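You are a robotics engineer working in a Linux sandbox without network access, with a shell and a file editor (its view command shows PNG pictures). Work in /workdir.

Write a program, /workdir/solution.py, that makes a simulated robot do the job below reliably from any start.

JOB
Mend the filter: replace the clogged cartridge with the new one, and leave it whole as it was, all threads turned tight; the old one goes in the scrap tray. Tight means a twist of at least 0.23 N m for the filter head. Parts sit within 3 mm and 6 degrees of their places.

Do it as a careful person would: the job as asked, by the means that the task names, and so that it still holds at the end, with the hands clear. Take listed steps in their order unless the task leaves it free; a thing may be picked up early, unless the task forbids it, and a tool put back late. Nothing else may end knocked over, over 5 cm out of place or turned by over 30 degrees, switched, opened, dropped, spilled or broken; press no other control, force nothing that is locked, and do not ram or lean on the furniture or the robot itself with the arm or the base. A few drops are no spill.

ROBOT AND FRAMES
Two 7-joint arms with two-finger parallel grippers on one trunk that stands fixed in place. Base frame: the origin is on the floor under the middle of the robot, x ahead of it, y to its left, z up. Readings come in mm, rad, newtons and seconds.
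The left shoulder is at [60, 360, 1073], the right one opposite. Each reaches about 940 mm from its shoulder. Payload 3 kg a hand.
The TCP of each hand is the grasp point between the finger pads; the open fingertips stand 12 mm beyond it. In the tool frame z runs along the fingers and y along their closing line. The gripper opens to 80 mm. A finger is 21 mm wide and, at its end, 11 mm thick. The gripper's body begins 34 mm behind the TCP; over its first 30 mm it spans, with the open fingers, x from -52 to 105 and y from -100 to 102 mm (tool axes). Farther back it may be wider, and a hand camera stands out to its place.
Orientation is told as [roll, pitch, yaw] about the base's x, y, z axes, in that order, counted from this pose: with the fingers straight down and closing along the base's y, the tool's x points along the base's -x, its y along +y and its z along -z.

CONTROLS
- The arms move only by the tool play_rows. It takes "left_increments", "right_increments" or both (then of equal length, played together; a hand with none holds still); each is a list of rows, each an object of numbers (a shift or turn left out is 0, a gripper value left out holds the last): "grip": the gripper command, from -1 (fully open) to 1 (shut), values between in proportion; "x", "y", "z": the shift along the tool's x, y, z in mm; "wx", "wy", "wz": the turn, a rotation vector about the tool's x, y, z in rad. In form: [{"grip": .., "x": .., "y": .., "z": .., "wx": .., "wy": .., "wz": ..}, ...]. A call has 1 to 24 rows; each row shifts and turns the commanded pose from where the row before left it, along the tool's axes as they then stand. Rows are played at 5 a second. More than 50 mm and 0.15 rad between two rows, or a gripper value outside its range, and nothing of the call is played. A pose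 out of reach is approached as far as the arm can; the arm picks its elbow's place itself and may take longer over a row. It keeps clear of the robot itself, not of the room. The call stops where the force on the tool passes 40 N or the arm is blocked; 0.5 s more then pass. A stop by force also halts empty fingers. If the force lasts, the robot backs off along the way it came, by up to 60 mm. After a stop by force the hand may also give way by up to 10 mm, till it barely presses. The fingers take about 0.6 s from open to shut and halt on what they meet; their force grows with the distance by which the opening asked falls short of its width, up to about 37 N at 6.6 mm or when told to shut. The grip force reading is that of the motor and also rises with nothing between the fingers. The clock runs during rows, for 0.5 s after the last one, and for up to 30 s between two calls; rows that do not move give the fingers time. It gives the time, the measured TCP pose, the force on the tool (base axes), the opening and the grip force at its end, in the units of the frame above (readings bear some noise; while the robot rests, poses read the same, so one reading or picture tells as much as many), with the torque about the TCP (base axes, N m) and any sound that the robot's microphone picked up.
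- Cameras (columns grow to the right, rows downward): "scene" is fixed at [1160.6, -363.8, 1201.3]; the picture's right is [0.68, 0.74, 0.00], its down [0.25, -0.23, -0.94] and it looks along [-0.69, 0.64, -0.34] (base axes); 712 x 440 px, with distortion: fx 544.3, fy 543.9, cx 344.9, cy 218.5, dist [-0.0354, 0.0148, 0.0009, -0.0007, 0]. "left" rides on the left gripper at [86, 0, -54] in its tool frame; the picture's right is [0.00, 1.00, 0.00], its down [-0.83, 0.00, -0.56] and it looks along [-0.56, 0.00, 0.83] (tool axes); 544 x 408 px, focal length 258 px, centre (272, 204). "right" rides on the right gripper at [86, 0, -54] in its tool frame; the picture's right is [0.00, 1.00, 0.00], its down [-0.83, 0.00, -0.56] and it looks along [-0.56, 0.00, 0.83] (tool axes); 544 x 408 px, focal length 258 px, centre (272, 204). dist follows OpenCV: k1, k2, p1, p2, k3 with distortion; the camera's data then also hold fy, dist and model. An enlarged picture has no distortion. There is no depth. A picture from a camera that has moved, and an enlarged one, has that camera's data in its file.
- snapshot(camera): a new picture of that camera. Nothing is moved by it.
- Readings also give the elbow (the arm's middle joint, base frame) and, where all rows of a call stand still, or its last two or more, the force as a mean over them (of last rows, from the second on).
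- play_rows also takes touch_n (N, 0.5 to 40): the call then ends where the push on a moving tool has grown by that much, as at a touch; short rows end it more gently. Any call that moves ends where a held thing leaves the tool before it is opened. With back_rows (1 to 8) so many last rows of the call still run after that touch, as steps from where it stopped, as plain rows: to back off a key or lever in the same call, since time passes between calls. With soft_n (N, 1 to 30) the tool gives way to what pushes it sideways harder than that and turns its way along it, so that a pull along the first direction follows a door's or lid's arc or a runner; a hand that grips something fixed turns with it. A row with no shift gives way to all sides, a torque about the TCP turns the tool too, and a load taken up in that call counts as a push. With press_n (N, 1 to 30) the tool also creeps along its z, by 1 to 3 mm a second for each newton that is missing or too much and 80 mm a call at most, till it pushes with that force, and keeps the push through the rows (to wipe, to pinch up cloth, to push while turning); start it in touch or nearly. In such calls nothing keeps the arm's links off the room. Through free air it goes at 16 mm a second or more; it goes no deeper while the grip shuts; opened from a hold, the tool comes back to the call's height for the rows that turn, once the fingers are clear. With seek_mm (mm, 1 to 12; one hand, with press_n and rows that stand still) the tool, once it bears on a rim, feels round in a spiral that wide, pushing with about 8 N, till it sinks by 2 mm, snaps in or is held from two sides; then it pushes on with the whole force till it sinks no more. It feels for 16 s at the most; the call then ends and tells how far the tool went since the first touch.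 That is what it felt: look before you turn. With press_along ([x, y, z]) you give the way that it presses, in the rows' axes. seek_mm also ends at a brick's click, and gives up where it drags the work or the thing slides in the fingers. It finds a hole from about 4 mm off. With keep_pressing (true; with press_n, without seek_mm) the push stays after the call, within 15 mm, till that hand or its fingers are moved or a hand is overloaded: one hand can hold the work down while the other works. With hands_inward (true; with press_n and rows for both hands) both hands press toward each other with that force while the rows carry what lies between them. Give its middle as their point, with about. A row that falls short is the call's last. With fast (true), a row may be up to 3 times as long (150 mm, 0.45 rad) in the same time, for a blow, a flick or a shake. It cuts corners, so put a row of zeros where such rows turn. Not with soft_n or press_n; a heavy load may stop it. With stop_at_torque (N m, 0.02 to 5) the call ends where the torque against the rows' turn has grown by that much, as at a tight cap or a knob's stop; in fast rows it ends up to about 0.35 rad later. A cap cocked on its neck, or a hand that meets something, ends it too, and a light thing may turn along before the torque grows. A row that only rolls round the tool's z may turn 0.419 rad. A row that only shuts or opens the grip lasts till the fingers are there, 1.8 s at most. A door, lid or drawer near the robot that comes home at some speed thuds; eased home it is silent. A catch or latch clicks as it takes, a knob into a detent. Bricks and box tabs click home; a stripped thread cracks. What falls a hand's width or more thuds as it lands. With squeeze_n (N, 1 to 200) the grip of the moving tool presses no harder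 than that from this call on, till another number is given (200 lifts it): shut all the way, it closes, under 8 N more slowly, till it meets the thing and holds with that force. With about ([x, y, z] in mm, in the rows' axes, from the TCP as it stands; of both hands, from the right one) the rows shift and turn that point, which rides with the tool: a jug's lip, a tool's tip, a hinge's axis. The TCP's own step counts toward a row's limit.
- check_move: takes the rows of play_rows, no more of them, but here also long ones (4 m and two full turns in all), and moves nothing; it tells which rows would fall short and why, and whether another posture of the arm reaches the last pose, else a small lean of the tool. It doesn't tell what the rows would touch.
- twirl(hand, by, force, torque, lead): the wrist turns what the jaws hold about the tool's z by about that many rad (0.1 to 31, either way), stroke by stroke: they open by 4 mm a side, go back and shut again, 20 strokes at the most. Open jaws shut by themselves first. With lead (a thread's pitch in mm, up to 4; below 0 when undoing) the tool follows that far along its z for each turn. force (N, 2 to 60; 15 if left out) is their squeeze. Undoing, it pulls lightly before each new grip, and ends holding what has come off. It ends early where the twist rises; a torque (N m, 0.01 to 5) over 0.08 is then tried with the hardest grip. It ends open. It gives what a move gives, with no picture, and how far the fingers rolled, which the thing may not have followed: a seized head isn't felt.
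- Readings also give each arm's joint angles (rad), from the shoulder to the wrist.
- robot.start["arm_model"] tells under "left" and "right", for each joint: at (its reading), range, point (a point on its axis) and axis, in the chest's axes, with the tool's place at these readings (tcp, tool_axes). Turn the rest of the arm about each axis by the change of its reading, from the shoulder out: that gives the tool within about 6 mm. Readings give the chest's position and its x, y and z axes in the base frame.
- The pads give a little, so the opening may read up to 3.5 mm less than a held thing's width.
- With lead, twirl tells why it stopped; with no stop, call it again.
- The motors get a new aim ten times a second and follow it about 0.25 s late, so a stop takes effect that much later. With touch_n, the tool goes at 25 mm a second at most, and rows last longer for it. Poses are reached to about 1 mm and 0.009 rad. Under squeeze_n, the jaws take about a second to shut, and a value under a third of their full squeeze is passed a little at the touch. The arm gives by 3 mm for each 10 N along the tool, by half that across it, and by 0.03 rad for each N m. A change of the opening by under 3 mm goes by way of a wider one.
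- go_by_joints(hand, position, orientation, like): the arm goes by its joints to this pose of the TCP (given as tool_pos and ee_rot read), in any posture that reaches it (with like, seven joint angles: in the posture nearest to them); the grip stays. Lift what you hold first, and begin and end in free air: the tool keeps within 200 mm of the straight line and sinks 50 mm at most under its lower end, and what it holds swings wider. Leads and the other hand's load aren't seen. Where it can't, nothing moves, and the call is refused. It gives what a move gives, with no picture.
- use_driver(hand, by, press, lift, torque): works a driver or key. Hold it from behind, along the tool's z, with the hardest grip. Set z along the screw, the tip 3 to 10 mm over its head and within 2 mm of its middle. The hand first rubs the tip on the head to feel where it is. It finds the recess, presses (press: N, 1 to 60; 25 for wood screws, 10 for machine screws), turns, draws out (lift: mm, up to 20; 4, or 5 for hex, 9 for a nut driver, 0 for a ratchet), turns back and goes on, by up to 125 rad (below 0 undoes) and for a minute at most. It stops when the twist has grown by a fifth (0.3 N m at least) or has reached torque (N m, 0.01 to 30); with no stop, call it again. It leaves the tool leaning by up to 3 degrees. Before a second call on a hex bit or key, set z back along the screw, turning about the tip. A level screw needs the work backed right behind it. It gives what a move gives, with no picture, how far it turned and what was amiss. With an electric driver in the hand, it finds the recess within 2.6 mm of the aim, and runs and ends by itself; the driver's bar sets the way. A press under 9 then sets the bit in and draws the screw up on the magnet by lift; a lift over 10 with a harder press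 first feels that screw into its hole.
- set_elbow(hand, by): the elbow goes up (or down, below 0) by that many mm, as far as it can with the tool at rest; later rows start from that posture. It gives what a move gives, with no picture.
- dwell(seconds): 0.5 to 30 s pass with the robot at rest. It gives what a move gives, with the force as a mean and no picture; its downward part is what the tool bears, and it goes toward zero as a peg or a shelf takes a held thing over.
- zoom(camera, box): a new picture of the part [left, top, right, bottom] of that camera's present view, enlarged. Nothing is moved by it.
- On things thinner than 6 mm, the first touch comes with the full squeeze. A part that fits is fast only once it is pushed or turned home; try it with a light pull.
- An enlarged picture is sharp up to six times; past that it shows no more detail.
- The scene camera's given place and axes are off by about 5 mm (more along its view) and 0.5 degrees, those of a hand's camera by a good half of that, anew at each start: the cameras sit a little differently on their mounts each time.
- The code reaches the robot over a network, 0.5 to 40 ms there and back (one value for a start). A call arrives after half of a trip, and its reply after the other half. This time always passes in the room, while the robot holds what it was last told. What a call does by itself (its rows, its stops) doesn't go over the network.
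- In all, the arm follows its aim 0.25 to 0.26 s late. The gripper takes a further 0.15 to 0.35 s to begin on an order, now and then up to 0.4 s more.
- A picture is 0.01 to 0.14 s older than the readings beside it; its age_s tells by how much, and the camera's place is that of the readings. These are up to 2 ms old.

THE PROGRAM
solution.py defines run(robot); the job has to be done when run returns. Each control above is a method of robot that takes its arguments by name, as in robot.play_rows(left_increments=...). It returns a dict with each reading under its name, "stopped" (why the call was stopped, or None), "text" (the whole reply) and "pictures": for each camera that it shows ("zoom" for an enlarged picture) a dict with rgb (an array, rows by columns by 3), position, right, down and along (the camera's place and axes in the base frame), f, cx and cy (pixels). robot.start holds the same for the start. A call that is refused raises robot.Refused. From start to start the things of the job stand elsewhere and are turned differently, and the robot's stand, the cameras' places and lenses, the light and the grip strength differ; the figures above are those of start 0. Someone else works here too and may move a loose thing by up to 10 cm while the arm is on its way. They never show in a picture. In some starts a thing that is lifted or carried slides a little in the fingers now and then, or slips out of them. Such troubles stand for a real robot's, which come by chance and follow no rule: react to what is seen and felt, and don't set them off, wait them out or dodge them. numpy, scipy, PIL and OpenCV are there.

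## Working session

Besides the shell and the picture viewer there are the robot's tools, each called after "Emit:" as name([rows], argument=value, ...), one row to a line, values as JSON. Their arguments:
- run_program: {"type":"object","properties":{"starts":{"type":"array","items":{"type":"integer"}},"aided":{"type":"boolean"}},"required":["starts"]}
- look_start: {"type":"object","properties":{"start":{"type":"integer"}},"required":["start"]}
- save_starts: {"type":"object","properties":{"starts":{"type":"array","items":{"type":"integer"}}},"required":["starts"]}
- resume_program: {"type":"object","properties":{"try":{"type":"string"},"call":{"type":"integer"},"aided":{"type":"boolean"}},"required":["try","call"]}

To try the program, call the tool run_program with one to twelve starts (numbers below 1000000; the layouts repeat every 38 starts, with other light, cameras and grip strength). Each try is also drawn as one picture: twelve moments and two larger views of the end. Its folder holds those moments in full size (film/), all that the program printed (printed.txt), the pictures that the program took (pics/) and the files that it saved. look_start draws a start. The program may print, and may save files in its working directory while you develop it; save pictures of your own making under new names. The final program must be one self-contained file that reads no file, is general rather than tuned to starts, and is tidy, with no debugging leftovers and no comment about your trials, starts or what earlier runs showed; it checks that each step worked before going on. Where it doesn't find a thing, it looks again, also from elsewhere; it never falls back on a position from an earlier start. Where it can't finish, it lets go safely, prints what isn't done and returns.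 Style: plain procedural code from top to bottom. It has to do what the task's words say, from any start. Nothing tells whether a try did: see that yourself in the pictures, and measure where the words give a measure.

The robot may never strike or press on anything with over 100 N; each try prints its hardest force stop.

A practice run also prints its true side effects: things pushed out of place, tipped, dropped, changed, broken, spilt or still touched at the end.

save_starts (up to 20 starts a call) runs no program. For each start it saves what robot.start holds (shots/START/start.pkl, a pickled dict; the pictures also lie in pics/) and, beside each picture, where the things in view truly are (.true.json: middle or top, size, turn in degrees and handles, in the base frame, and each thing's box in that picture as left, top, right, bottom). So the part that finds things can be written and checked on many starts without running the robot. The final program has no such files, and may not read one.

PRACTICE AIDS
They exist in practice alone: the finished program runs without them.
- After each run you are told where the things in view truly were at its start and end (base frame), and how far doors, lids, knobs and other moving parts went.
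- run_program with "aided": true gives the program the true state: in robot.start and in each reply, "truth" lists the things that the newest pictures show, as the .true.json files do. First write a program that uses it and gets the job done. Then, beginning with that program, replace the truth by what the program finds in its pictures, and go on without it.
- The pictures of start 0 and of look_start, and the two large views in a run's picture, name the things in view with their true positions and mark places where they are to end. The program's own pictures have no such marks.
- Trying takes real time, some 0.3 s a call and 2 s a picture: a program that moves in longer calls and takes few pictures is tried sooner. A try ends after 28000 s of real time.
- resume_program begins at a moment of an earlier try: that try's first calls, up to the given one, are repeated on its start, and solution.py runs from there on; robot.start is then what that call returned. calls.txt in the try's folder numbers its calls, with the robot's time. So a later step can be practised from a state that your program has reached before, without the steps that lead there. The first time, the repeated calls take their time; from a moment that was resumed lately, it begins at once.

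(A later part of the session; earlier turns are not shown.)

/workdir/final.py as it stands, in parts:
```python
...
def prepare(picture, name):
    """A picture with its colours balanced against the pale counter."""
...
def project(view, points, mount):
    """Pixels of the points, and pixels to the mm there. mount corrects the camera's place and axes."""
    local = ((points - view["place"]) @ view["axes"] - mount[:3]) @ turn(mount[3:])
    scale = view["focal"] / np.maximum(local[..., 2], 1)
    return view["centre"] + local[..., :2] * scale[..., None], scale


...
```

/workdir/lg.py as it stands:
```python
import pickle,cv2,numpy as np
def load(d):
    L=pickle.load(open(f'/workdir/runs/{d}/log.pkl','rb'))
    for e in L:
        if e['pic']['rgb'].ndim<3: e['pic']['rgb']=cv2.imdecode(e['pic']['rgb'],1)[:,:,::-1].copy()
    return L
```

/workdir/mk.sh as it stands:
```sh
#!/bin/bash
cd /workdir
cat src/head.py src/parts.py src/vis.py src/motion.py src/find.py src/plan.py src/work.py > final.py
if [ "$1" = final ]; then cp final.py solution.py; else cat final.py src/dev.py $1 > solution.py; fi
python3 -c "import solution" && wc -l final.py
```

Emit:
run_program(starts=[241,242,243,244,245,246,247,248,249,250,251,237], aided=true)

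```text
start 241: the program ran to its end; ended at 670 s after 357 calls; force stops 0; side effects: none; picture: runs/052_start241/film.png
truly, at the start (base frame, mm): filter bowl middle [692.0, -81.0, 819.0], turned -116.0 degrees; new cartridge middle [715.0, 98.0, 830.0], turned -40.0 degrees; filter head middle [692.0, -81.0, 879.0], turned -116.0 degrees; tray top [832.0, -115.0, 784.0], turned 126.0 degrees
truly, at the end (base frame, mm): filter bowl middle [693.0, -81.0, 819.0], turned -117.0 degrees; new cartridge middle [694.0, -81.0, 835.0], turned -40.0 degrees; filter head middle [693.0, -81.0, 879.0], turned -117.0 degrees; clogged cartridge middle [832.0, -115.0, 834.0], turned -113.0 degrees; tray top [832.0, -115.0, 784.0], turned 126.0 degrees
truly, parts that move: counter cupboard door turns from 0 (shut) to 105 (open) degrees: 0 at the start, 0 to 0 on the way, 0 at the end; right upper drawer slides from 0 (shut) to 410 (open) mm: 0 at the start, 0 to 0 on the way, 0 at the end

start 242: the program ran to its end; ended at 776 s after 399 calls; force stops 0; side effects: none; picture: runs/052_start242/film.png
truly, at the start (base frame, mm): filter bowl middle [715.0, 68.0, 819.0], turned -101.0 degrees; new cartridge middle [808.0, 58.0, 830.0], turned 13.0 degrees; filter head middle [715.0, 68.0, 879.0], turned -101.0 degrees; tray top [710.0, -65.0, 784.0], turned 0.0 degrees; scrap tray middle [710.0, -65.0, 792.0], turned 0.0 degrees
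truly, at the end (base frame, mm): filter bowl middle [717.0, 67.0, 819.0], turned -101.0 degrees; new cartridge middle [717.0, 67.0, 835.0], turned 11.0 degrees; filter head middle [717.0, 67.0, 879.0], turned -101.0 degrees; clogged cartridge middle [709.0, -64.0, 834.0], turned -114.0 degrees; tray top [710.0, -65.0, 784.0], turned 0.0 degrees
truly, parts that move: counter cupboard door turns from 0 (shut) to 105 (open) degrees: 0 at the start, 0 to 0 on the way, 0 at the end; right upper drawer slides from 0 (shut) to 410 (open) mm: 0 at the start, 0 to 0 on the way, 0 at the end
Trouble: a part slipped out of the fingers

start 243: the program ran to its end; ended at 719 s after 386 calls; force stops 0; side effects: none; picture: runs/052_start243/film.png
truly, at the start (base frame, mm): filter bowl middle [668.0, 30.0, 819.0], turned -25.0 degrees; new cartridge middle [772.0, -46.0, 830.0], turned -42.0 degrees; filter head middle [668.0, 30.0, 879.0], turned -25.0 degrees; tray top [710.0, -165.0, 784.0], turned 0.0 degrees; scrap tray middle [710.0, -165.0, 792.0], turned 0.0 degrees
truly, at the end (base frame, mm): filter bowl middle [668.0, 29.0, 819.0], turned -23.0 degrees; filter head middle [668.0, 29.0, 879.0], turned -24.0 degrees; clogged cartridge middle [709.0, -166.0, 834.0], turned -20.0 degrees; tray top [710.0, -165.0, 784.0], turned 0.0 degrees
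truly, parts that move: counter cupboard door turns from 0 (shut) to 105 (open) degrees: 0 at the start, 0 to 0 on the way, 0 at the end; right upper drawer slides from 0 (shut) to 410 (open) mm: 0 at the start, 0 to 0 on the way, 0 at the end

start 244: the program ran to its end; ended at 697 s after 384 calls; force stops 0; side effects: none; picture: runs/052_start244/film.png
truly, at the start (base frame, mm): filter bowl middle [641.0, 243.0, 819.0], turned -57.0 degrees; new cartridge middle [728.0, 307.0, 830.0], turned 141.0 degrees; filter head middle [641.0, 243.0, 879.0], turned -57.0 degrees; tray top [722.0, 105.0, 784.0], turned -101.0 degrees; scrap tray middle [722.0, 105.0, 792.0], turned -101.0 degrees
truly, at the end (base frame, mm): filter bowl middle [641.0, 245.0, 819.0], turned -58.0 degrees; filter head middle [641.0, 245.0, 879.0], turned -56.0 degrees; clogged cartridge middle [722.0, 107.0, 834.0], turned -46.0 degrees; tray top [722.0, 105.0, 784.0], turned -101.0 degrees
truly, parts that move: right upper drawer slides from 0 (shut) to 410 (open) mm: 0 at the start, 0 to 0 on the way, 0 at the end; counter cupboard door turns from 0 (shut) to 105 (open) degrees: 0 at the start, 0 to 0 on the way, 0 at the end

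start 245: the program ran to its end; ended at 666 s after 354 calls; force stops 0; side effects: none; picture: runs/052_start245/film.png
truly, at the start (base frame, mm): filter bowl middle [636.0, 136.0, 819.0], turned -112.0 degrees; new cartridge middle [767.0, 183.0, 830.0], turned 35.0 degrees; filter head middle [636.0, 136.0, 879.0], turned -112.0 degrees; tray top [660.0, -65.0, 784.0], turned 0.0 degrees; scrap tray middle [660.0, -65.0, 792.0], turned 0.0 degrees
truly, at the end (base frame, mm): filter bowl middle [636.0, 137.0, 819.0], turned -114.0 degrees; filter head middle [636.0, 137.0, 879.0], turned -112.0 degrees; clogged cartridge middle [659.0, -65.0, 834.0], turned -113.0 degrees; tray top [660.0, -65.0, 784.0], turned 0.0 degrees
truly, parts that move: counter cupboard door turns from 0 (shut) to 105 (open) degrees: 0 at the start, 0 to 0 on the way, 0 at the end; right upper drawer slides from 0 (shut) to 410 (open) mm: 0 at the start, 0 to 0 on the way, 0 at the end

start 246: the program ran to its end; ended at 839 s after 456 calls; force stops 0; side effects: none; picture: runs/052_start246/film.png
truly, at the start (base frame, mm): filter bowl middle [740.0, 115.0, 819.0], turned -90.0 degrees; new cartridge middle [662.0, 16.0, 830.0], turned -96.0 degrees; filter head middle [740.0, 115.0, 879.0], turned -90.0 degrees; tray top [710.0, -165.0, 784.0], turned 0.0 degrees; scrap tray middle [710.0, -165.0, 792.0], turned 0.0 degrees
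truly, at the end (base frame, mm): filter bowl middle [738.0, 117.0, 819.0], turned 93.0 degrees; filter head middle [738.0, 117.0, 879.0], turned 90.0 degrees; clogged cartridge middle [709.0, -166.0, 834.0], turned -87.0 degrees; tray top [710.0, -165.0, 784.0], turned 0.0 degrees
truly, parts that move: right upper drawer slides from 0 (shut) to 410 (open) mm: 0 at the start, 0 to 0 on the way, 0 at the end; counter cupboard door turns from 0 (shut) to 105 (open) degrees: 0 at the start, 0 to 0 on the way, 0 at the end
Trouble: a part slipped out of the fingers
Trouble: a part slipped out of the fingers

start 247: the program ran to its end; ended at 714 s after 365 calls; force stops 0; side effects: none; picture: runs/052_start247/film.png
truly, at the start (base frame, mm): filter bowl middle [750.0, 257.0, 819.0], turned -72.0 degrees; new cartridge middle [663.0, 303.0, 830.0], turned 3.0 degrees; filter head middle [750.0, 257.0, 879.0], turned -72.0 degrees; tray top [710.0, -15.0, 784.0], turned 0.0 degrees; scrap tray middle [710.0, -15.0, 792.0], turned 0.0 degrees
truly, at the end (base frame, mm): filter bowl middle [750.0, 257.0, 819.0], turned -70.0 degrees; filter head middle [750.0, 257.0, 879.0], turned -72.0 degrees; clogged cartridge middle [707.0, -17.0, 834.0], turned -67.0 degrees; tray top [710.0, -15.0, 784.0], turned 0.0 degrees
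truly, parts that move: right upper drawer slides from 0 (shut) to 410 (open) mm: 0 at the start, 0 to 0 on the way, 0 at the end; counter cupboard door turns from 0 (shut) to 105 (open) degrees: 0 at the start, 0 to 0 on the way, 0 at the end

start 248: the program ran to its end; ended at 765 s after 393 calls; force stops 0; side effects: none; picture: runs/052_start248/film.png
truly, at the start (base frame, mm): filter bowl middle [789.0, 53.0, 819.0], turned -71.0 degrees; new cartridge middle [743.0, 198.0, 830.0], turned 39.0 degrees; filter head middle [789.0, 53.0, 879.0], turned -71.0 degrees; tray top [652.0, 1.0, 784.0], turned -167.0 degrees; scrap tray middle [652.0, 1.0, 792.0], turned -167.0 degrees
truly, at the end (base frame, mm): filter bowl middle [790.0, 54.0, 819.0], turned -70.0 degrees; filter head middle [790.0, 54.0, 879.0], turned -71.0 degrees; clogged cartridge middle [652.0, 1.0, 834.0], turned -28.0 degrees; tray top [652.0, 1.0, 784.0], turned -167.0 degrees
truly, parts that move: right upper drawer slides from 0 (shut) to 410 (open) mm: 0 at the start, 0 to 0 on the way, 0 at the end; counter cupboard door turns from 0 (shut) to 105 (open) degrees: 0 at the start, 0 to 0 on the way, 0 at the end
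Trouble: a part slipped out of the fingers

start 249: the program ran to its end; ended at 689 s after 370 calls; force stops 0; side effects: none; picture: runs/052_start249/film.png
truly, at the start (base frame, mm): filter bowl middle [709.0, -8.0, 819.0], turned -13.0 degrees; new cartridge middle [595.0, 68.0, 830.0], turned 24.0 degrees; filter head middle [709.0, -8.0, 879.0], turned -13.0 degrees; tray top [610.0, -165.0, 784.0], turned 0.0 degrees; lid middle [830.0, 300.0, 828.0], turned -90.0 degrees; body butter jar middle [830.0, 300.0, 805.0], turned -90.0 degrees; scrap tray middle [610.0, -165.0, 792.0], turned 0.0 degrees; toothbrush middle [890.0, 410.0, 788.0], turned 8.0 degrees; hairbrush middle [910.0, 179.0, 800.0], turned 172.0 degrees; sponge middle [830.0, 520.0, 796.0]; right upper drawer middle [664.0, 350.0, 633.0], slid to 0.0 (shut 0.0, open 410.0)
truly, at the end (base frame, mm): filter bowl middle [709.0, -6.0, 819.0], turned -15.0 degrees; new cartridge middle [709.0, -7.0, 835.0], turned 21.0 degrees; filter head middle [709.0, -6.0, 879.0], turned -13.0 degrees; clogged cartridge middle [606.0, -166.0, 834.0], turned -22.0 degrees; tray top [610.0, -165.0, 784.0], turned 0.0 degrees; scrap tray middle [610.0, -165.0, 792.0], turned 0.0 degrees
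truly, parts that move: right upper drawer slides from 0 (shut) to 410 (open) mm: 0 at the start, 0 to 0 on the way, 0 at the end; counter cupboard door turns from 0 (shut) to 105 (open) degrees: 0 at the start, 0 to 0 on the way, 0 at the end

start 250: the program ran to its end; ended at 731 s after 389 calls; force stops 0; side effects: none; picture: runs/052_start250/film.png
truly, at the start (base frame, mm): filter bowl middle [712.0, 133.0, 819.0], turned -91.0 degrees; new cartridge middle [886.0, 141.0, 830.0], turned -40.0 degrees; filter head middle [712.0, 133.0, 879.0], turned -91.0 degrees; tray top [807.0, -61.0, 784.0], turned -95.0 degrees; scrap tray middle [807.0, -61.0, 792.0], turned -95.0 degrees; lid middle [980.0, 300.0, 828.0], turned -90.0 degrees
truly, at the end (base frame, mm): filter bowl middle [712.0, 133.0, 819.0], turned -92.0 degrees; filter head middle [712.0, 133.0, 879.0], turned -91.0 degrees; clogged cartridge middle [806.0, -62.0, 834.0], turned -90.0 degrees; tray top [807.0, -61.0, 784.0], turned -95.0 degrees
truly, parts that move: right upper drawer slides from 0 (shut) to 410 (open) mm: 0 at the start, 0 to 0 on the way, 0 at the end; counter cupboard door turns from 0 (shut) to 105 (open) degrees: 0 at the start, 0 to 0 on the way, 0 at the end

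start 251: the program ran to its end; ended at 695 s after 353 calls; force stops 0; side effects: none; picture: runs/052_start251/film.png
truly, at the start (base frame, mm): filter bowl middle [671.0, 260.0, 819.0], turned -88.0 degrees; new cartridge middle [811.0, 108.0, 830.0], turned 114.0 degrees; filter head middle [671.0, 260.0, 879.0], turned -88.0 degrees; tray top [682.0, 53.0, 784.0], turned -148.0 degrees; scrap tray middle [682.0, 53.0, 792.0], turned -148.0 degrees
truly, at the end (base frame, mm): filter bowl middle [672.0, 262.0, 819.0], turned -88.0 degrees; filter head middle [672.0, 262.0, 879.0], turned -89.0 degrees; clogged cartridge middle [680.0, 52.0, 834.0], turned -91.0 degrees; tray top [682.0, 53.0, 784.0], turned -148.0 degrees
truly, parts that move: right upper drawer slides from 0 (shut) to 410 (open) mm: 0 at the start, 0 to 0 on the way, 0 at the end; counter cupboard door turns from 0 (shut) to 105 (open) degrees: 0 at the start, 0 to 0 on the way, 0 at the end

start 237: the program ran to its end; ended at 858 s after 459 calls; force stops 0; side effects: none; picture: runs/052_start237/film.png
truly, at the start (base frame, mm): filter bowl middle [755.0, 152.0, 819.0], turned -156.0 degrees; new cartridge middle [903.0, 124.0, 830.0], turned -109.0 degrees; filter head middle [755.0, 152.0, 879.0], turned -156.0 degrees; tray top [760.0, -115.0, 784.0], turned 0.0 degrees; scrap tray middle [760.0, -115.0, 792.0], turned 0.0 degrees
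truly, at the end (base frame, mm): filter bowl middle [756.0, 152.0, 819.0], turned -156.0 degrees; new cartridge middle [756.0, 152.0, 835.0], turned -102.0 degrees; filter head middle [756.0, 152.0, 879.0], turned -156.0 degrees; clogged cartridge middle [756.0, -117.0, 834.0], turned -154.0 degrees; tray top [760.0, -115.0, 784.0], turned 0.0 degrees
truly, parts that move: right upper drawer slides from 0 (shut) to 410 (open) mm: 0 at the start, 0 to 0 on the way, 0 at the end; counter cupboard door turns from 0 (shut) to 105 (open) degrees: 0 at the start, 0 to 0 on the way, 0 at the end
Trouble: a part slipped out of the fingers
Trouble: the filter head isn't felt where it was seen
```

```bash
cd /workdir && cut -c1-230 runs/052_start246/out.txt | sed -n 1,70p; grep -c "<<<<" runs/052_*/out.txt; grep -h "STOP\|SOUND" runs/052_*/out.txt | cut -c1-200
```

```text
   0.0  survey 
   0.0   first_sight counter 782.5 tray [ 716.7 -166.7  795. ] err [ 6.7 -1.7  3. ] dyaw 0.0 tilt 0/0 <<<< | filter [723.3 123.7 903.5] err [-16.7   8.7   2.5] dyaw -90.0 tilt 0/0 <<<< | new [664.3   3.6 832.5] err [  2.3 -12.4   
  40.9   calibrate left counter 779.6 mount [-0.3 -1.2 -4.1] [-0.  -0.1 -0. ] [741.2 114.8 900.6] err [ 1.2 -0.2 -0.4] dyaw -1.2 tilt 0/0 [0.77, 0.77] [7s]
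  44.6   front_edge 583.2129129466912 
  46.3   front_edge 584.2129129466912 
  50.0   locate #[5] new [662.3  16.2 829.6] err [ 0.3  0.2 -0.4] tilt 0/0 [1.0] 
  51.8   locate #[6] tray [ 708.7 -164.2  792.1] err [-1.3  0.8  0.1] dyaw 0.2 tilt 0/0 [0.97] 
  55.8  survey bare 3020 ends (np.float64(-348.19833796517287), np.float64(638.8036291085934)) scene [ 1.6 -1.2  5. ] 
  55.8  shift filter at_the_edge
  61.6   locate #[8] filter [741.1 115.4 900.6] err [ 1.1  0.4 -0.4] dyaw -0.6 tilt 0/0 [0.79] 
  71.7   seize filter l [740.5 116.2 903.3] yaw -1.58 lean 0.00 w 23.8 dz 0.4 
  71.7   route to [631.2 120.8 902.9] n 9 z [17, 17, 17] 
  75.5   slide #11 filter [629.6 119.  918.4] err [-0.4  0.   0.4] dyaw -0.8 tilt 0/0 True True [-0.1 -0.5  0. ] [-0.2  0.   0.1] 
  82.6   release l [631.2 121.3 903.4] yaw -1.58 lean 0.00 w 23.8 ['filter [631.2 120.5 901.1]']
  86.8   locate #[12] filter [631.9 120.2 900.6] err [ 0.9 -0.8 -0.4] dyaw 0.7 tilt 0/0 [0.77] 
 102.6  calibrate right counter 779.6 mount [-0.8 -4.4 -3.8] [ 0.1 -0.1 -0.1] [631.  120.8 900.6] err [ 0.  -0.3 -0.4] dyaw 0.6 tilt 0/0 [0.92, 0.92] [5s]
 102.6  clamp filter
 127.0   locate #[16] filter [631.2 120.9 900.6] err [ 0.2 -0.2 -0.4] dyaw 0.7 tilt 0/0 [0.85] 
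 137.5   locate #[18] filter [631.1 121.3 900.6] err [ 0.1  0.3 -0.4] dyaw -0.4 tilt 0/0 [0.87] 
 148.8  clamp l [628.6 121.4 824.2] yaw 0.00 lean 1.43 w 54.5 elbows 385 
 148.8  undo_thread 
 269.6  undo_thread r [630.2 121.2 929.2] yaw 3.05 lean 0.00 w 24.0 turned 85 
 275.6  route to [765.  -42.  837.9] n 19 z [119, 119, 119, 44, 44, 21, 17] [3s]
 285.6  slide #20 head [765.6 -39.1 852.4] err [-0.5  0.   0.4] dyaw 0.2 tilt 0/0 True True [-1.1  0.2  0.8] [ 0.   0.6 -0.1] 
 288.9  release r [764.4 -43.1 838.4] yaw 1.96 lean 0.01 w 24.0 ['head [763.6 -41.1 836.1]']
 293.6  locate #[21] head [764.3 -41.2 835.6] err [ 0.3 -0.3 -0.4] dyaw 0.3 tilt 0/0 [0.8] 
 293.6  shift old in_the_tray
 313.1   locate #[22] old [632.7 121.1 834.6] err [-0.3  0.1 -0.4] tilt 0/0 [1.0] 
 324.3   seize old r [633.  120.3 874.6] yaw 0.39 lean 0.01 w 41.0 dz 1.0 
 324.3   route to [ 708.6 -164.   873.6] n 26 z [98, 98, 21, 13, 88, 88, 88, 46, 46] [4s]
 340.7   slide #25 old [ 705.7 -164.4  879.3] err [ 0.7 -0.4 -0.7] tilt 0/0 True True [1.1 0.2 0.4] [-0.6  2.  -0. ] 
 340.7   locate #[25] tray [ 708.  -165.6  792.1] err [-2.  -0.6  0.1] dyaw -0.1 tilt 0/0 [0.78] 
 347.6   release r [ 709.2 -165.9  873.7] yaw 0.39 lean 0.01 w 41.0 ['old [ 709.3 -166.2  833.7]']
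 351.7   locate #[26] old [ 709.  -165.9  833.6] err [-0.   0.1 -0.4] tilt 0/0 [1.0] 
 351.7  shift new in_the_bowl
 359.6   locate #[27] new [662.   16.2 829.6] err [-0.   0.2 -0.4] tilt 0/0 [1.0] 
 370.0   seize new r [661.9  15.9 868.5] yaw 0.79 lean 0.01 w 41.0 dz -0.1 
 370.0   route to [631.1 120.7 873.5] n 12 z [12, 20, 97, 97] 
 374.7   !! shift Slip('a part slipped out of the fingers')
 374.7  AT r [689.   80.5 931.7] yaw 0.79 lean 0.01 w 0.0 #30 bowl [633.0, 121.0, 819.0] y-90.0 t0 | new [684.0, 63.0, 830.0] y-100.0 t0 | head [764.0, -41.0, 814.0] y-68.0 t0 | tray [710.0, -165.0, 792.0] y0.0 t0 | old [709.0, -1
 374.7  let_go 
 379.2  look_over 
 380.9   locate #[32] head [763.8 -41.4 835.6] err [-0.2 -0.4 -0.4] dyaw -2.4 tilt 0/0 [0.76] 
 382.8   locate #[33] tray [ 708.3 -165.3  792.1] err [-1.7 -0.3  0.1] dyaw -0.1 tilt 0/0 [0.92] 
 389.1   locate #[34] new [684.4  62.5 829.6] err [ 0.4 -0.5 -0.4] tilt 0/0 [1.0] 
 390.6   locate #[35] bowl [632.2 120.1 818.6] err [-0.8 -0.9 -0.4] tilt 0/0 [0.81] 
 396.5   locate #[36] old [ 709.  -165.8  833.6] err [-0.   0.2 -0.4] tilt 0/0 [1.0] 
 396.5  shift new in_the_bowl
 403.4   locate #[37] new [684.1  63.3 829.6] err [ 0.1  0.3 -0.4] tilt 0/0 [1.0] 
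 416.6   seize new r [685.   63.5 868.3] yaw 0.01 lean 0.00 w 40.5 dz -0.3 
 416.6   route to [633.1 120.2 873.3] n 8 z [11, 97, 97] 
 421.7   slide #40 new [631.9 118.7 932.7] err [-0.1 -0.3 -0.3] tilt 0/0 True True [0.3 0.3 0. ] [-0.2  0.4  0.2] 
 421.7   locate #[40] bowl [632.4 121.  818.6] err [-0.6 -0.  -0.4] tilt 0/0 [0.52] 
 432.5   release r [634.7 121.8 873.2] yaw 0.01 lean 0.01 w 40.5 ['new [634.  121.9 834.5]']
 436.7   locate #[41] new [634.6 121.1 834.6] err [-0.4  0.1 -0.4] tilt 0/0 [1.0] 
 436.7   locate #[41] bowl [632.4 121.4 818.6] err [-0.6  0.4 -0.4] tilt 0/0 [0.55] 
 436.7  shift head on_the_bowl
 445.5   locate #[42] head [764.4 -41.  835.6] err [ 0.5 -0.1 -0.4] dyaw 0.2 tilt 0/0 [0.75] 
 458.2   seize head r [764.3 -40.6 838.2] yaw 1.96 lean 0.01 w 23.8 dz 0.3 
 458.2   route to [632.4 121.8 910.9] n 19 z [-56, -56, -56, -46, 46, 46, 46] 
 468.0   slide #45 head [632.  120.9 955.3] err [-0.1 -0.   0.3] dyaw 0.1 tilt 0/0 True True [ 1.2  0.  -0.6] [-0.2  0.5  0.2] 
 468.0   locate #[45] bowl [634.  120.6 818.6] err [ 1.  -0.4 -0.4] tilt 0/0 [0.51] 
 475.8   release r [634.6 121.2 911.3] yaw 1.50 lean 0.00 w 23.8 ['head [634.6 120.8 909. ]']
 480.0   locate #[46] head [633.7 121.3 908.1] err [ 0.7  0.2 -0.9] dyaw -0.0 tilt 0/0 [0.87] 
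 480.0  clamp head
 495.3   locate #[47] head [633.8 121.2 907.8] err [ 0.8  0.  -1.2] dyaw -0.1 tilt 0/0 [0.87] 
 507.0   locate #[49] head [633.8 121.6 908.1] err [ 0.8  0.4 -0.9] dyaw -0.1 tilt 0/0 [0.88] 
 516.5  clamp l [630.9 120.8 823.5] yaw -0.00 lean 1.43 w 54.2 elbows 374 
 516.5  tighten_thread turned -3.8 z 908.8
 533.6   seek r [633.9 119.6 910.8] yaw 1.50 lean 0.01 w 23.7 turned -3.7
runs/052_start237/out.txt:4
runs/052_start241/out.txt:1
runs/052_start242/out.txt:1
runs/052_start243/out.txt:1
runs/052_start244/out.txt:1
runs/052_start245/out.txt:2
runs/052_start246/out.txt:3
runs/052_start247/out.txt:1
runs/052_start248/out.txt:1
runs/052_start249/out.txt:1
runs/052_start250/out.txt:1
runs/052_start251/out.txt:1
 771.2   STOP stopped in row 17 (left hand): the torque grew by the amount asked; the commanded pose is now the measured one
 598.6   STOP stopped in row 20 (right hand): the torque grew by the amount asked; the commanded pose is now the measured one
 697.5   STOP stopped in row 4 (left hand): the torque grew by the amount asked; the commanded pose is now the measured one
 633.6   STOP stopped in row 6 (left hand): the torque grew by the amount asked; the commanded pose is now the measured one
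 626.1   STOP stopped in row 15 (left hand): the torque grew by the amount asked; the commanded pose is now the measured one
 457.4   STOP stopped in row 2 (left hand): it sank and bears again, or is held from two sides; the commanded pose is now the measured
 591.4   STOP stopped in row 7 (left hand): the torque grew by the amount asked; the commanded pose is now the measured one
 669.1   STOP stopped in row 18 (right hand): the torque grew by the amount asked; the commanded pose is now the measured one
 633.0   STOP stopped in row 13 (right hand): the torque grew by the amount asked; the commanded pose is now the measured one
 634.0   STOP stopped in row 3 (right hand): the torque grew by the amount asked; the commanded pose is now the measured one
 589.4   STOP stopped in row 19 (right hand): the torque grew by the amount asked; the commanded pose is now the measured one
 604.4   STOP stopped in row 23 (left hand): the torque grew by the amount asked; the commanded pose is now the measured one
 615.2   STOP stopped in row 14 (right hand): the torque grew by the amount asked; the commanded pose is now the measured one
```

```bash
cd /workdir && cut -c1-260 runs/052_start246/out.txt | sed -n 70,120p
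```

```text
 533.6   seek r [633.9 119.6 910.8] yaw 1.50 lean 0.01 w 23.7 turned -3.7
 669.1   STOP stopped in row 18 (right hand): the torque grew by the amount asked; the commanded pose is now the measured one
 669.1   twist -1.60 True T -0.15 turned 13.7 z 901.3 
 688.0   nip_up True T 0.45 turned -4.0 
 688.0  tighten_thread True elbows 360 torque 0.45 z 901.3 turned -4.0 
 688.0  release r [633.6 121.1 903.6] yaw 1.50 lean 0.01 w 23.9 ['head [633.9 124.9 901.3]']
 698.6  shift filter back_home
 712.2   locate #[50] filter [634.1 121.2 900.6] err [ 0.1  0.2 -0.4] dyaw -0.3 tilt 0/0 [0.77] 
 723.0   seize filter l [634.  120.  904.6] yaw -1.63 lean 0.00 w 24.2 dz 1.7 
 723.0   route to [741.1 114.2 902.9] n 9 z [17, 17, 17] 
 726.3   !! shift Slip('a part slipped out of the fingers')
 726.3  AT l [715.1 115.5 923.9] yaw -1.59 lean 0.01 w 0.1 #53 bowl [736.0, 107.0, 847.0] y-102.0 t110 | new [751.0, 105.0, 840.0] y-98.0 t110 | head [792.0, 100.0, 827.0] y-101.0 t110 | tray [710.0, -165.0, 792.0] y0.0 t0 | old [709.0, -166.0, 834.0] y-87.0 t
 726.3  let_go 
 730.7  look_over 
 737.0   locate #[55] tray [ 707.9 -165.2  792.1] err [-2.1 -0.2  0.1] dyaw -0.0 tilt 0/0 [0.92] 
 738.3   locate #[56] old [ 709.  -165.7  833.6] err [-0.   0.3 -0.4] tilt 0/0 [1.0] 
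 744.7   locate #[57] filter NOT FOUND [0.0] 
 748.1   locate #[57, 58] filter [797.5 127.3 808.6] err [ 1.2  1.7 -1.3] dyaw 1.0 tilt 90/89 [0.0, 0.13, 0.07, 0.06, 0.1, 0.12, 0.12, 0.67, 0.51, 0.84, 0.39, 0.67, 0.51, 0.83, 0.68, 0.51, 0.83, 0.68, 0.51, 0.82, 0.35, 0.36, 0.13, 0.1] [5s]
 748.1  shift filter out_of_the_way
 762.0   locate #[59] filter [798.8 126.3 813.6] err [2.5 0.6 3.7] dyaw 1.3 tilt 90/89 <<<< [0.93] 
 773.6   seize filter l [738.6 140.8 817.8] yaw 2.90 lean 0.25 w 57.4 dz -0.2 
 773.6   route to [780.8 138.2 838.7] n 18 z [-7, 0, 7, 13, 16, 17] 
 779.5   slide #62 filter [784.2 139.8 917.4] err [-3.7 -2.3  2.4] dyaw 1.2 tilt 0/2 <<<< True True [-0.1  0.7  1.5] [ 0.4 -1.3  1.4] 
 782.9   release l [781.  138.6 841.5] yaw -2.65 lean 1.33 w 57.4 ['filter [784.4 140.3 903.5]']
 786.9   locate #[63] filter [789.7 143.4 900.6] err [ 0.7  0.4 -0.4] dyaw 0.1 tilt 0/0 [0.77] 
 786.9  shift filter back_home
 786.9   reachable NO left [(array([789.7, 143.4, 902.9]), np.float64(1.31), np.float64(0.0)), (array([741.1, 115.4, 902.9]), np.float64(-1.58), np.float64(0.0))] 
 786.9   reachable NO left [(array([789.7, 143.4, 902.9]), np.float64(1.31), np.float64(0.25)), (array([741.1, 115.4, 902.9]), np.float64(-1.58), np.float64(0.25))] 
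 786.9   reachable NO left [(array([789.7, 143.4, 902.9]), np.float64(1.31), np.float64(0.25)), (array([741.1, 115.4, 902.9]), np.float64(-1.58), np.float64(0.25))] 
 786.9   reachable NO left [(array([789.7, 143.4, 902.6]), np.float64(-0.26), np.float64(0.0)), (array([741.1, 115.4, 902.6]), np.float64(3.13), np.float64(0.0))] 
 786.9   reachable NO left [(array([789.7, 143.4, 902.9]), np.float64(1.31), np.float64(0.5)), (array([741.1, 115.4, 902.9]), np.float64(-1.58), np.float64(0.5))] 
 794.0   locate #[64] filter [789.4 143.4 900.6] err [ 0.4  0.4 -0.4] dyaw 3.3 tilt 0/0 [0.66] 
 803.6   seize filter l [788.3 144.1 902.3] yaw 2.94 lean 0.00 w 68.3 dz -0.3 
 803.6   route to [742.4 115.3 902.3] n 25 z [17, 17, 17, 17, 17, 17, 17, 17, 17] 
 812.1   slide #67 filter [747.6 115.9 900.1] err [ 2.4 -0.1 -0.9] dyaw -0.6 tilt 0/1 True True [-4.6 -0.  18. ] [ 3.1 -1.2  1.3] SLID
 817.7   release l [738.3 116.3 919.7] yaw -0.01 lean 0.00 w 67.2 ['filter [741.6 116.3 900. ]']
 821.3   locate #[68] filter [738.9 117.2 900.6] err [ 0.9  0.2 -0.4] dyaw -2.0 tilt 0/0 [0.67] 
 821.3  look_over 
 827.6   locate #[69] tray [ 708.2 -165.1  792.1] err [-1.8 -0.1  0.1] dyaw -0.1 tilt 0/0 [0.93] 
 829.0   locate #[70] old [ 708.9 -165.7  833.6] err [-0.1  0.3 -0.4] tilt 0/0 [1.0] 
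 835.3   locate #[71] filter [738.7 117.4 900.6] err [ 0.7  0.4 -0.4] dyaw -1.6 tilt 0/0 [0.74] 
 838.7  END cpu 61 pics 72 bowl [738.0, 117.0, 819.0] y93.0 t0 | new [751.0, 105.0, 840.0] y-98.0 t110 | head [738.0, 117.0, 879.0] y90.0 t0 | tray [710.0, -165.0, 792.0] y0.0 t0 | old [709.0, -166.0, 834.0] y-87.0 t0
```

View /workdir/runs/052_start246/film.png

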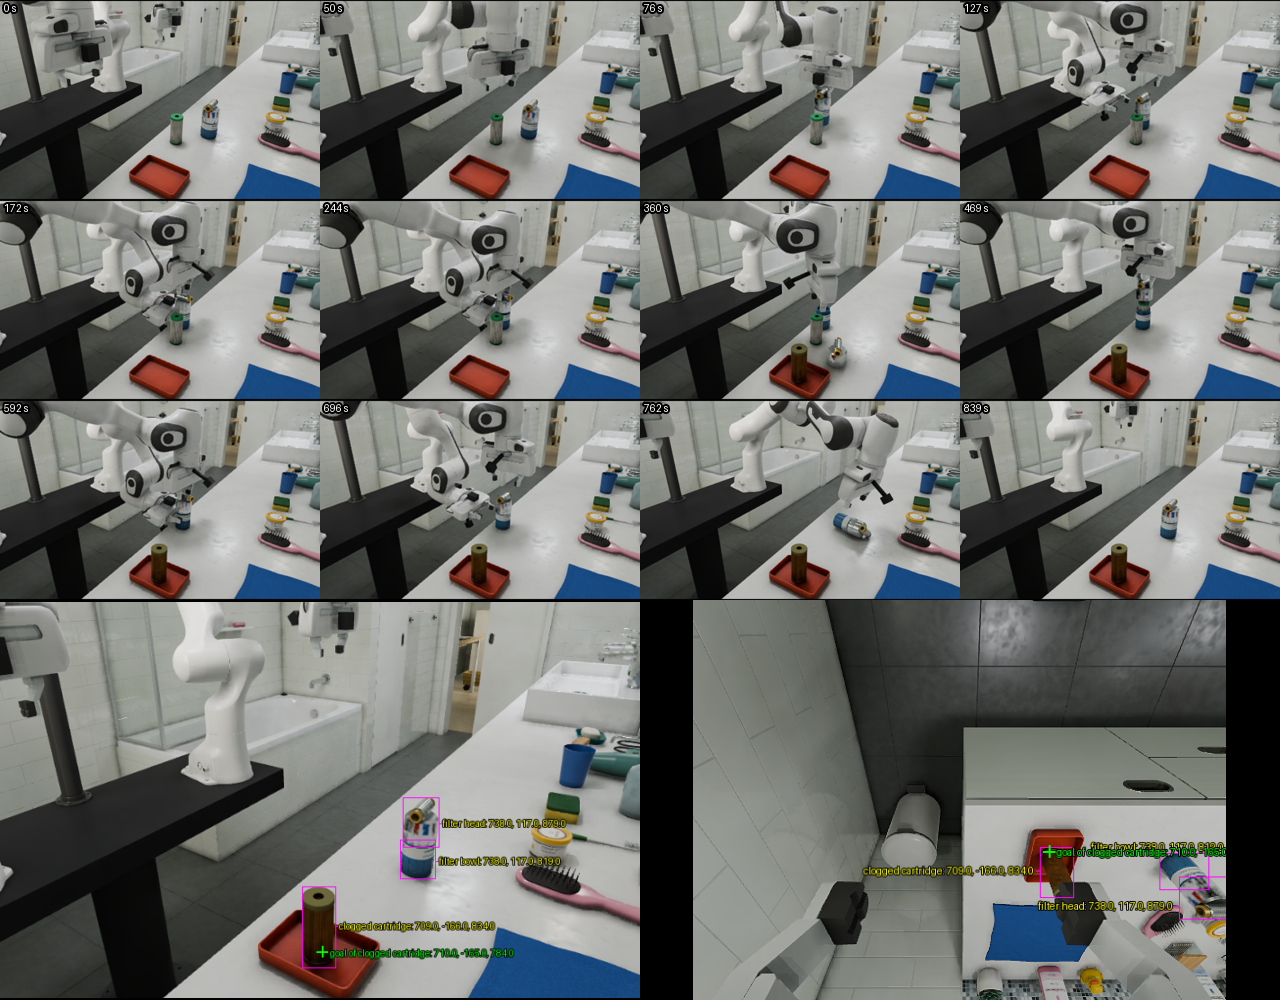

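```bash
cd /workdir && ls runs/052_start246/film runs/052_start246/pics | head -30; python3 - <<'E'
import lg, final as F, numpy as np, cv2
from PIL import Image
L=lg.load('052_start246')
cols=[]
for n in (7,9,65,0,1,2,8,68,71):
    e=L[n]; v=F.prepare(e['pic'],e['camera']); c=np.array([740,115,850.]) if n!=65 else np.array([789,143,850.])
    px,s=F.project(v,c,e['mount'][e['camera']]); h=int(75*s); x,y=px.round().astype(int)
    a=cv2.copyMakeBorder(e['pic']['rgb'],400,400,400,400,0)[y+400-h:y+400+h,x+400-h:x+400+h]
    cols.append(cv2.resize(a,(400,400),interpolation=cv2.INTER_CUBIC)); print(n,e['camera'])
Image.fromarray(np.vstack([np.hstack(cols[i:i+3]) for i in (0,3,6)])).save('v/a.png')
E
```

```text
runs/052_start246/film:
00_0s.png
01_50s.png
02_76s.png
03_127s.png
04_172s.png
05_244s.png
06_360s.png
07_469s.png
08_592s.png
09_696s.png
10_762s.png
11_839s.png

runs/052_start246/pics:
000_left.json
000_left.png
000_right.json
000_right.png
000_scene.json
000_scene.png
005_left.json
005_left.png
008_left.json
008_left.png
010_left.json
010_left.png
021_left.json
021_left.png
023_left.json
7 scene
9 scene
65 scene
0 left
1 left
2 left
8 left
68 left
71 left
```

View /workdir/v/a.png

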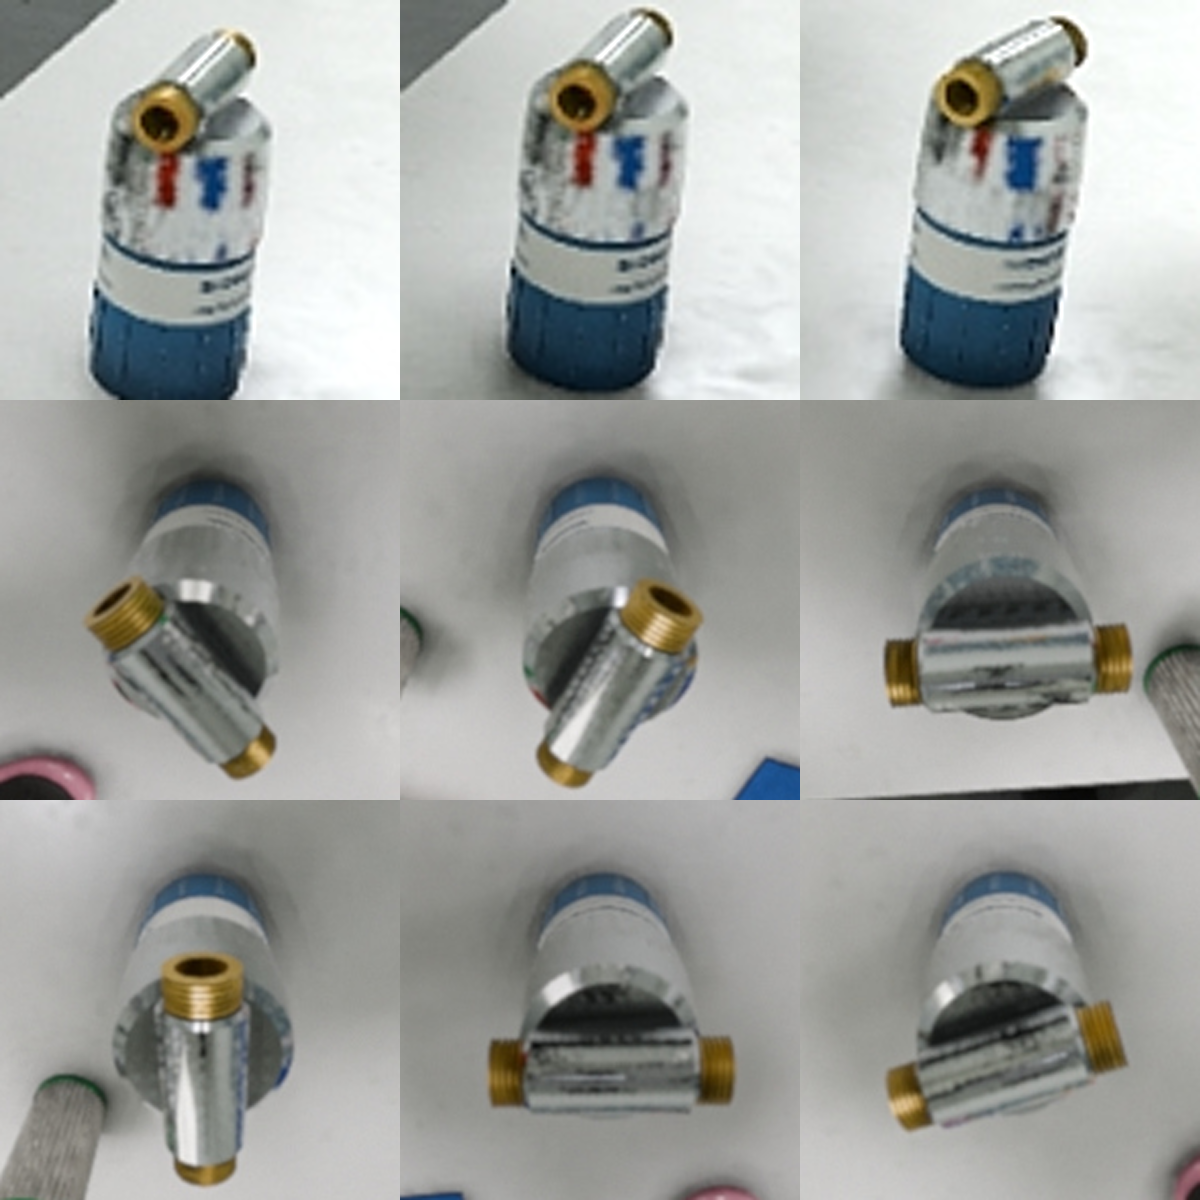

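```bash
cd /workdir && ./mk.sh final && python3 - <<'E'
import ast,re
src=open('solution.py').read(); t=ast.parse(src)
loads={n.id for n in ast.walk(t) if isinstance(n,ast.Name) and isinstance(n.ctx,ast.Load)}
top=set()
for n in t.body:
    if isinstance(n,(ast.FunctionDef,ast.ClassDef)): top.add(n.name)
    elif isinstance(n,ast.Assign): top|={m.id for x in n.targets for m in ast.walk(x) if isinstance(m,ast.Name)}
    elif isinstance(n,(ast.Import,ast.ImportFrom)): top|={(a.asname or a.name) for a in n.names}
print('unused top:',top-loads)
for f in ast.walk(t):
    if isinstance(f,ast.FunctionDef):
        st={n.id for n in ast.walk(f) if isinstance(n,ast.Name) and isinstance(n.ctx,ast.Store)}|{a.arg for a in f.args.args}
        ld={n.id for n in ast.walk(f) if isinstance(n,ast.Name) and isinstance(n.ctx,ast.Load)}
        if st-ld-{'_'}: print(f.name,st-ld-{'_'})
keys=set(re.findall(r'st\["(\w+)"\]',src)); print(sorted(keys))
print([l for l in src.split('\n') if re.search(r'truth|open\(|pickle|print\(|start \d|trial|debug|sleep|dwell',l)])
print(max(map(len,src.split('\n'))))
E
cmp solution.py final.py && cp solution.py final_v2.py
```

```text
1525 final.py
unused top: {'run'}
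on_the_bowl {'name'}
['balked', 'bare', 'calibrated', 'counter', 'edge', 'ends', 'followed', 'held', 'holder', 'home', 'homings', 'missed', 'mount', 'now', 'opening', 'out', 'robot', 'things', 'views', 'width']
['            print("Trouble:", trouble)', '        print("Not done:", text)', '        print("The hands are not parked:", trouble)']
120
```

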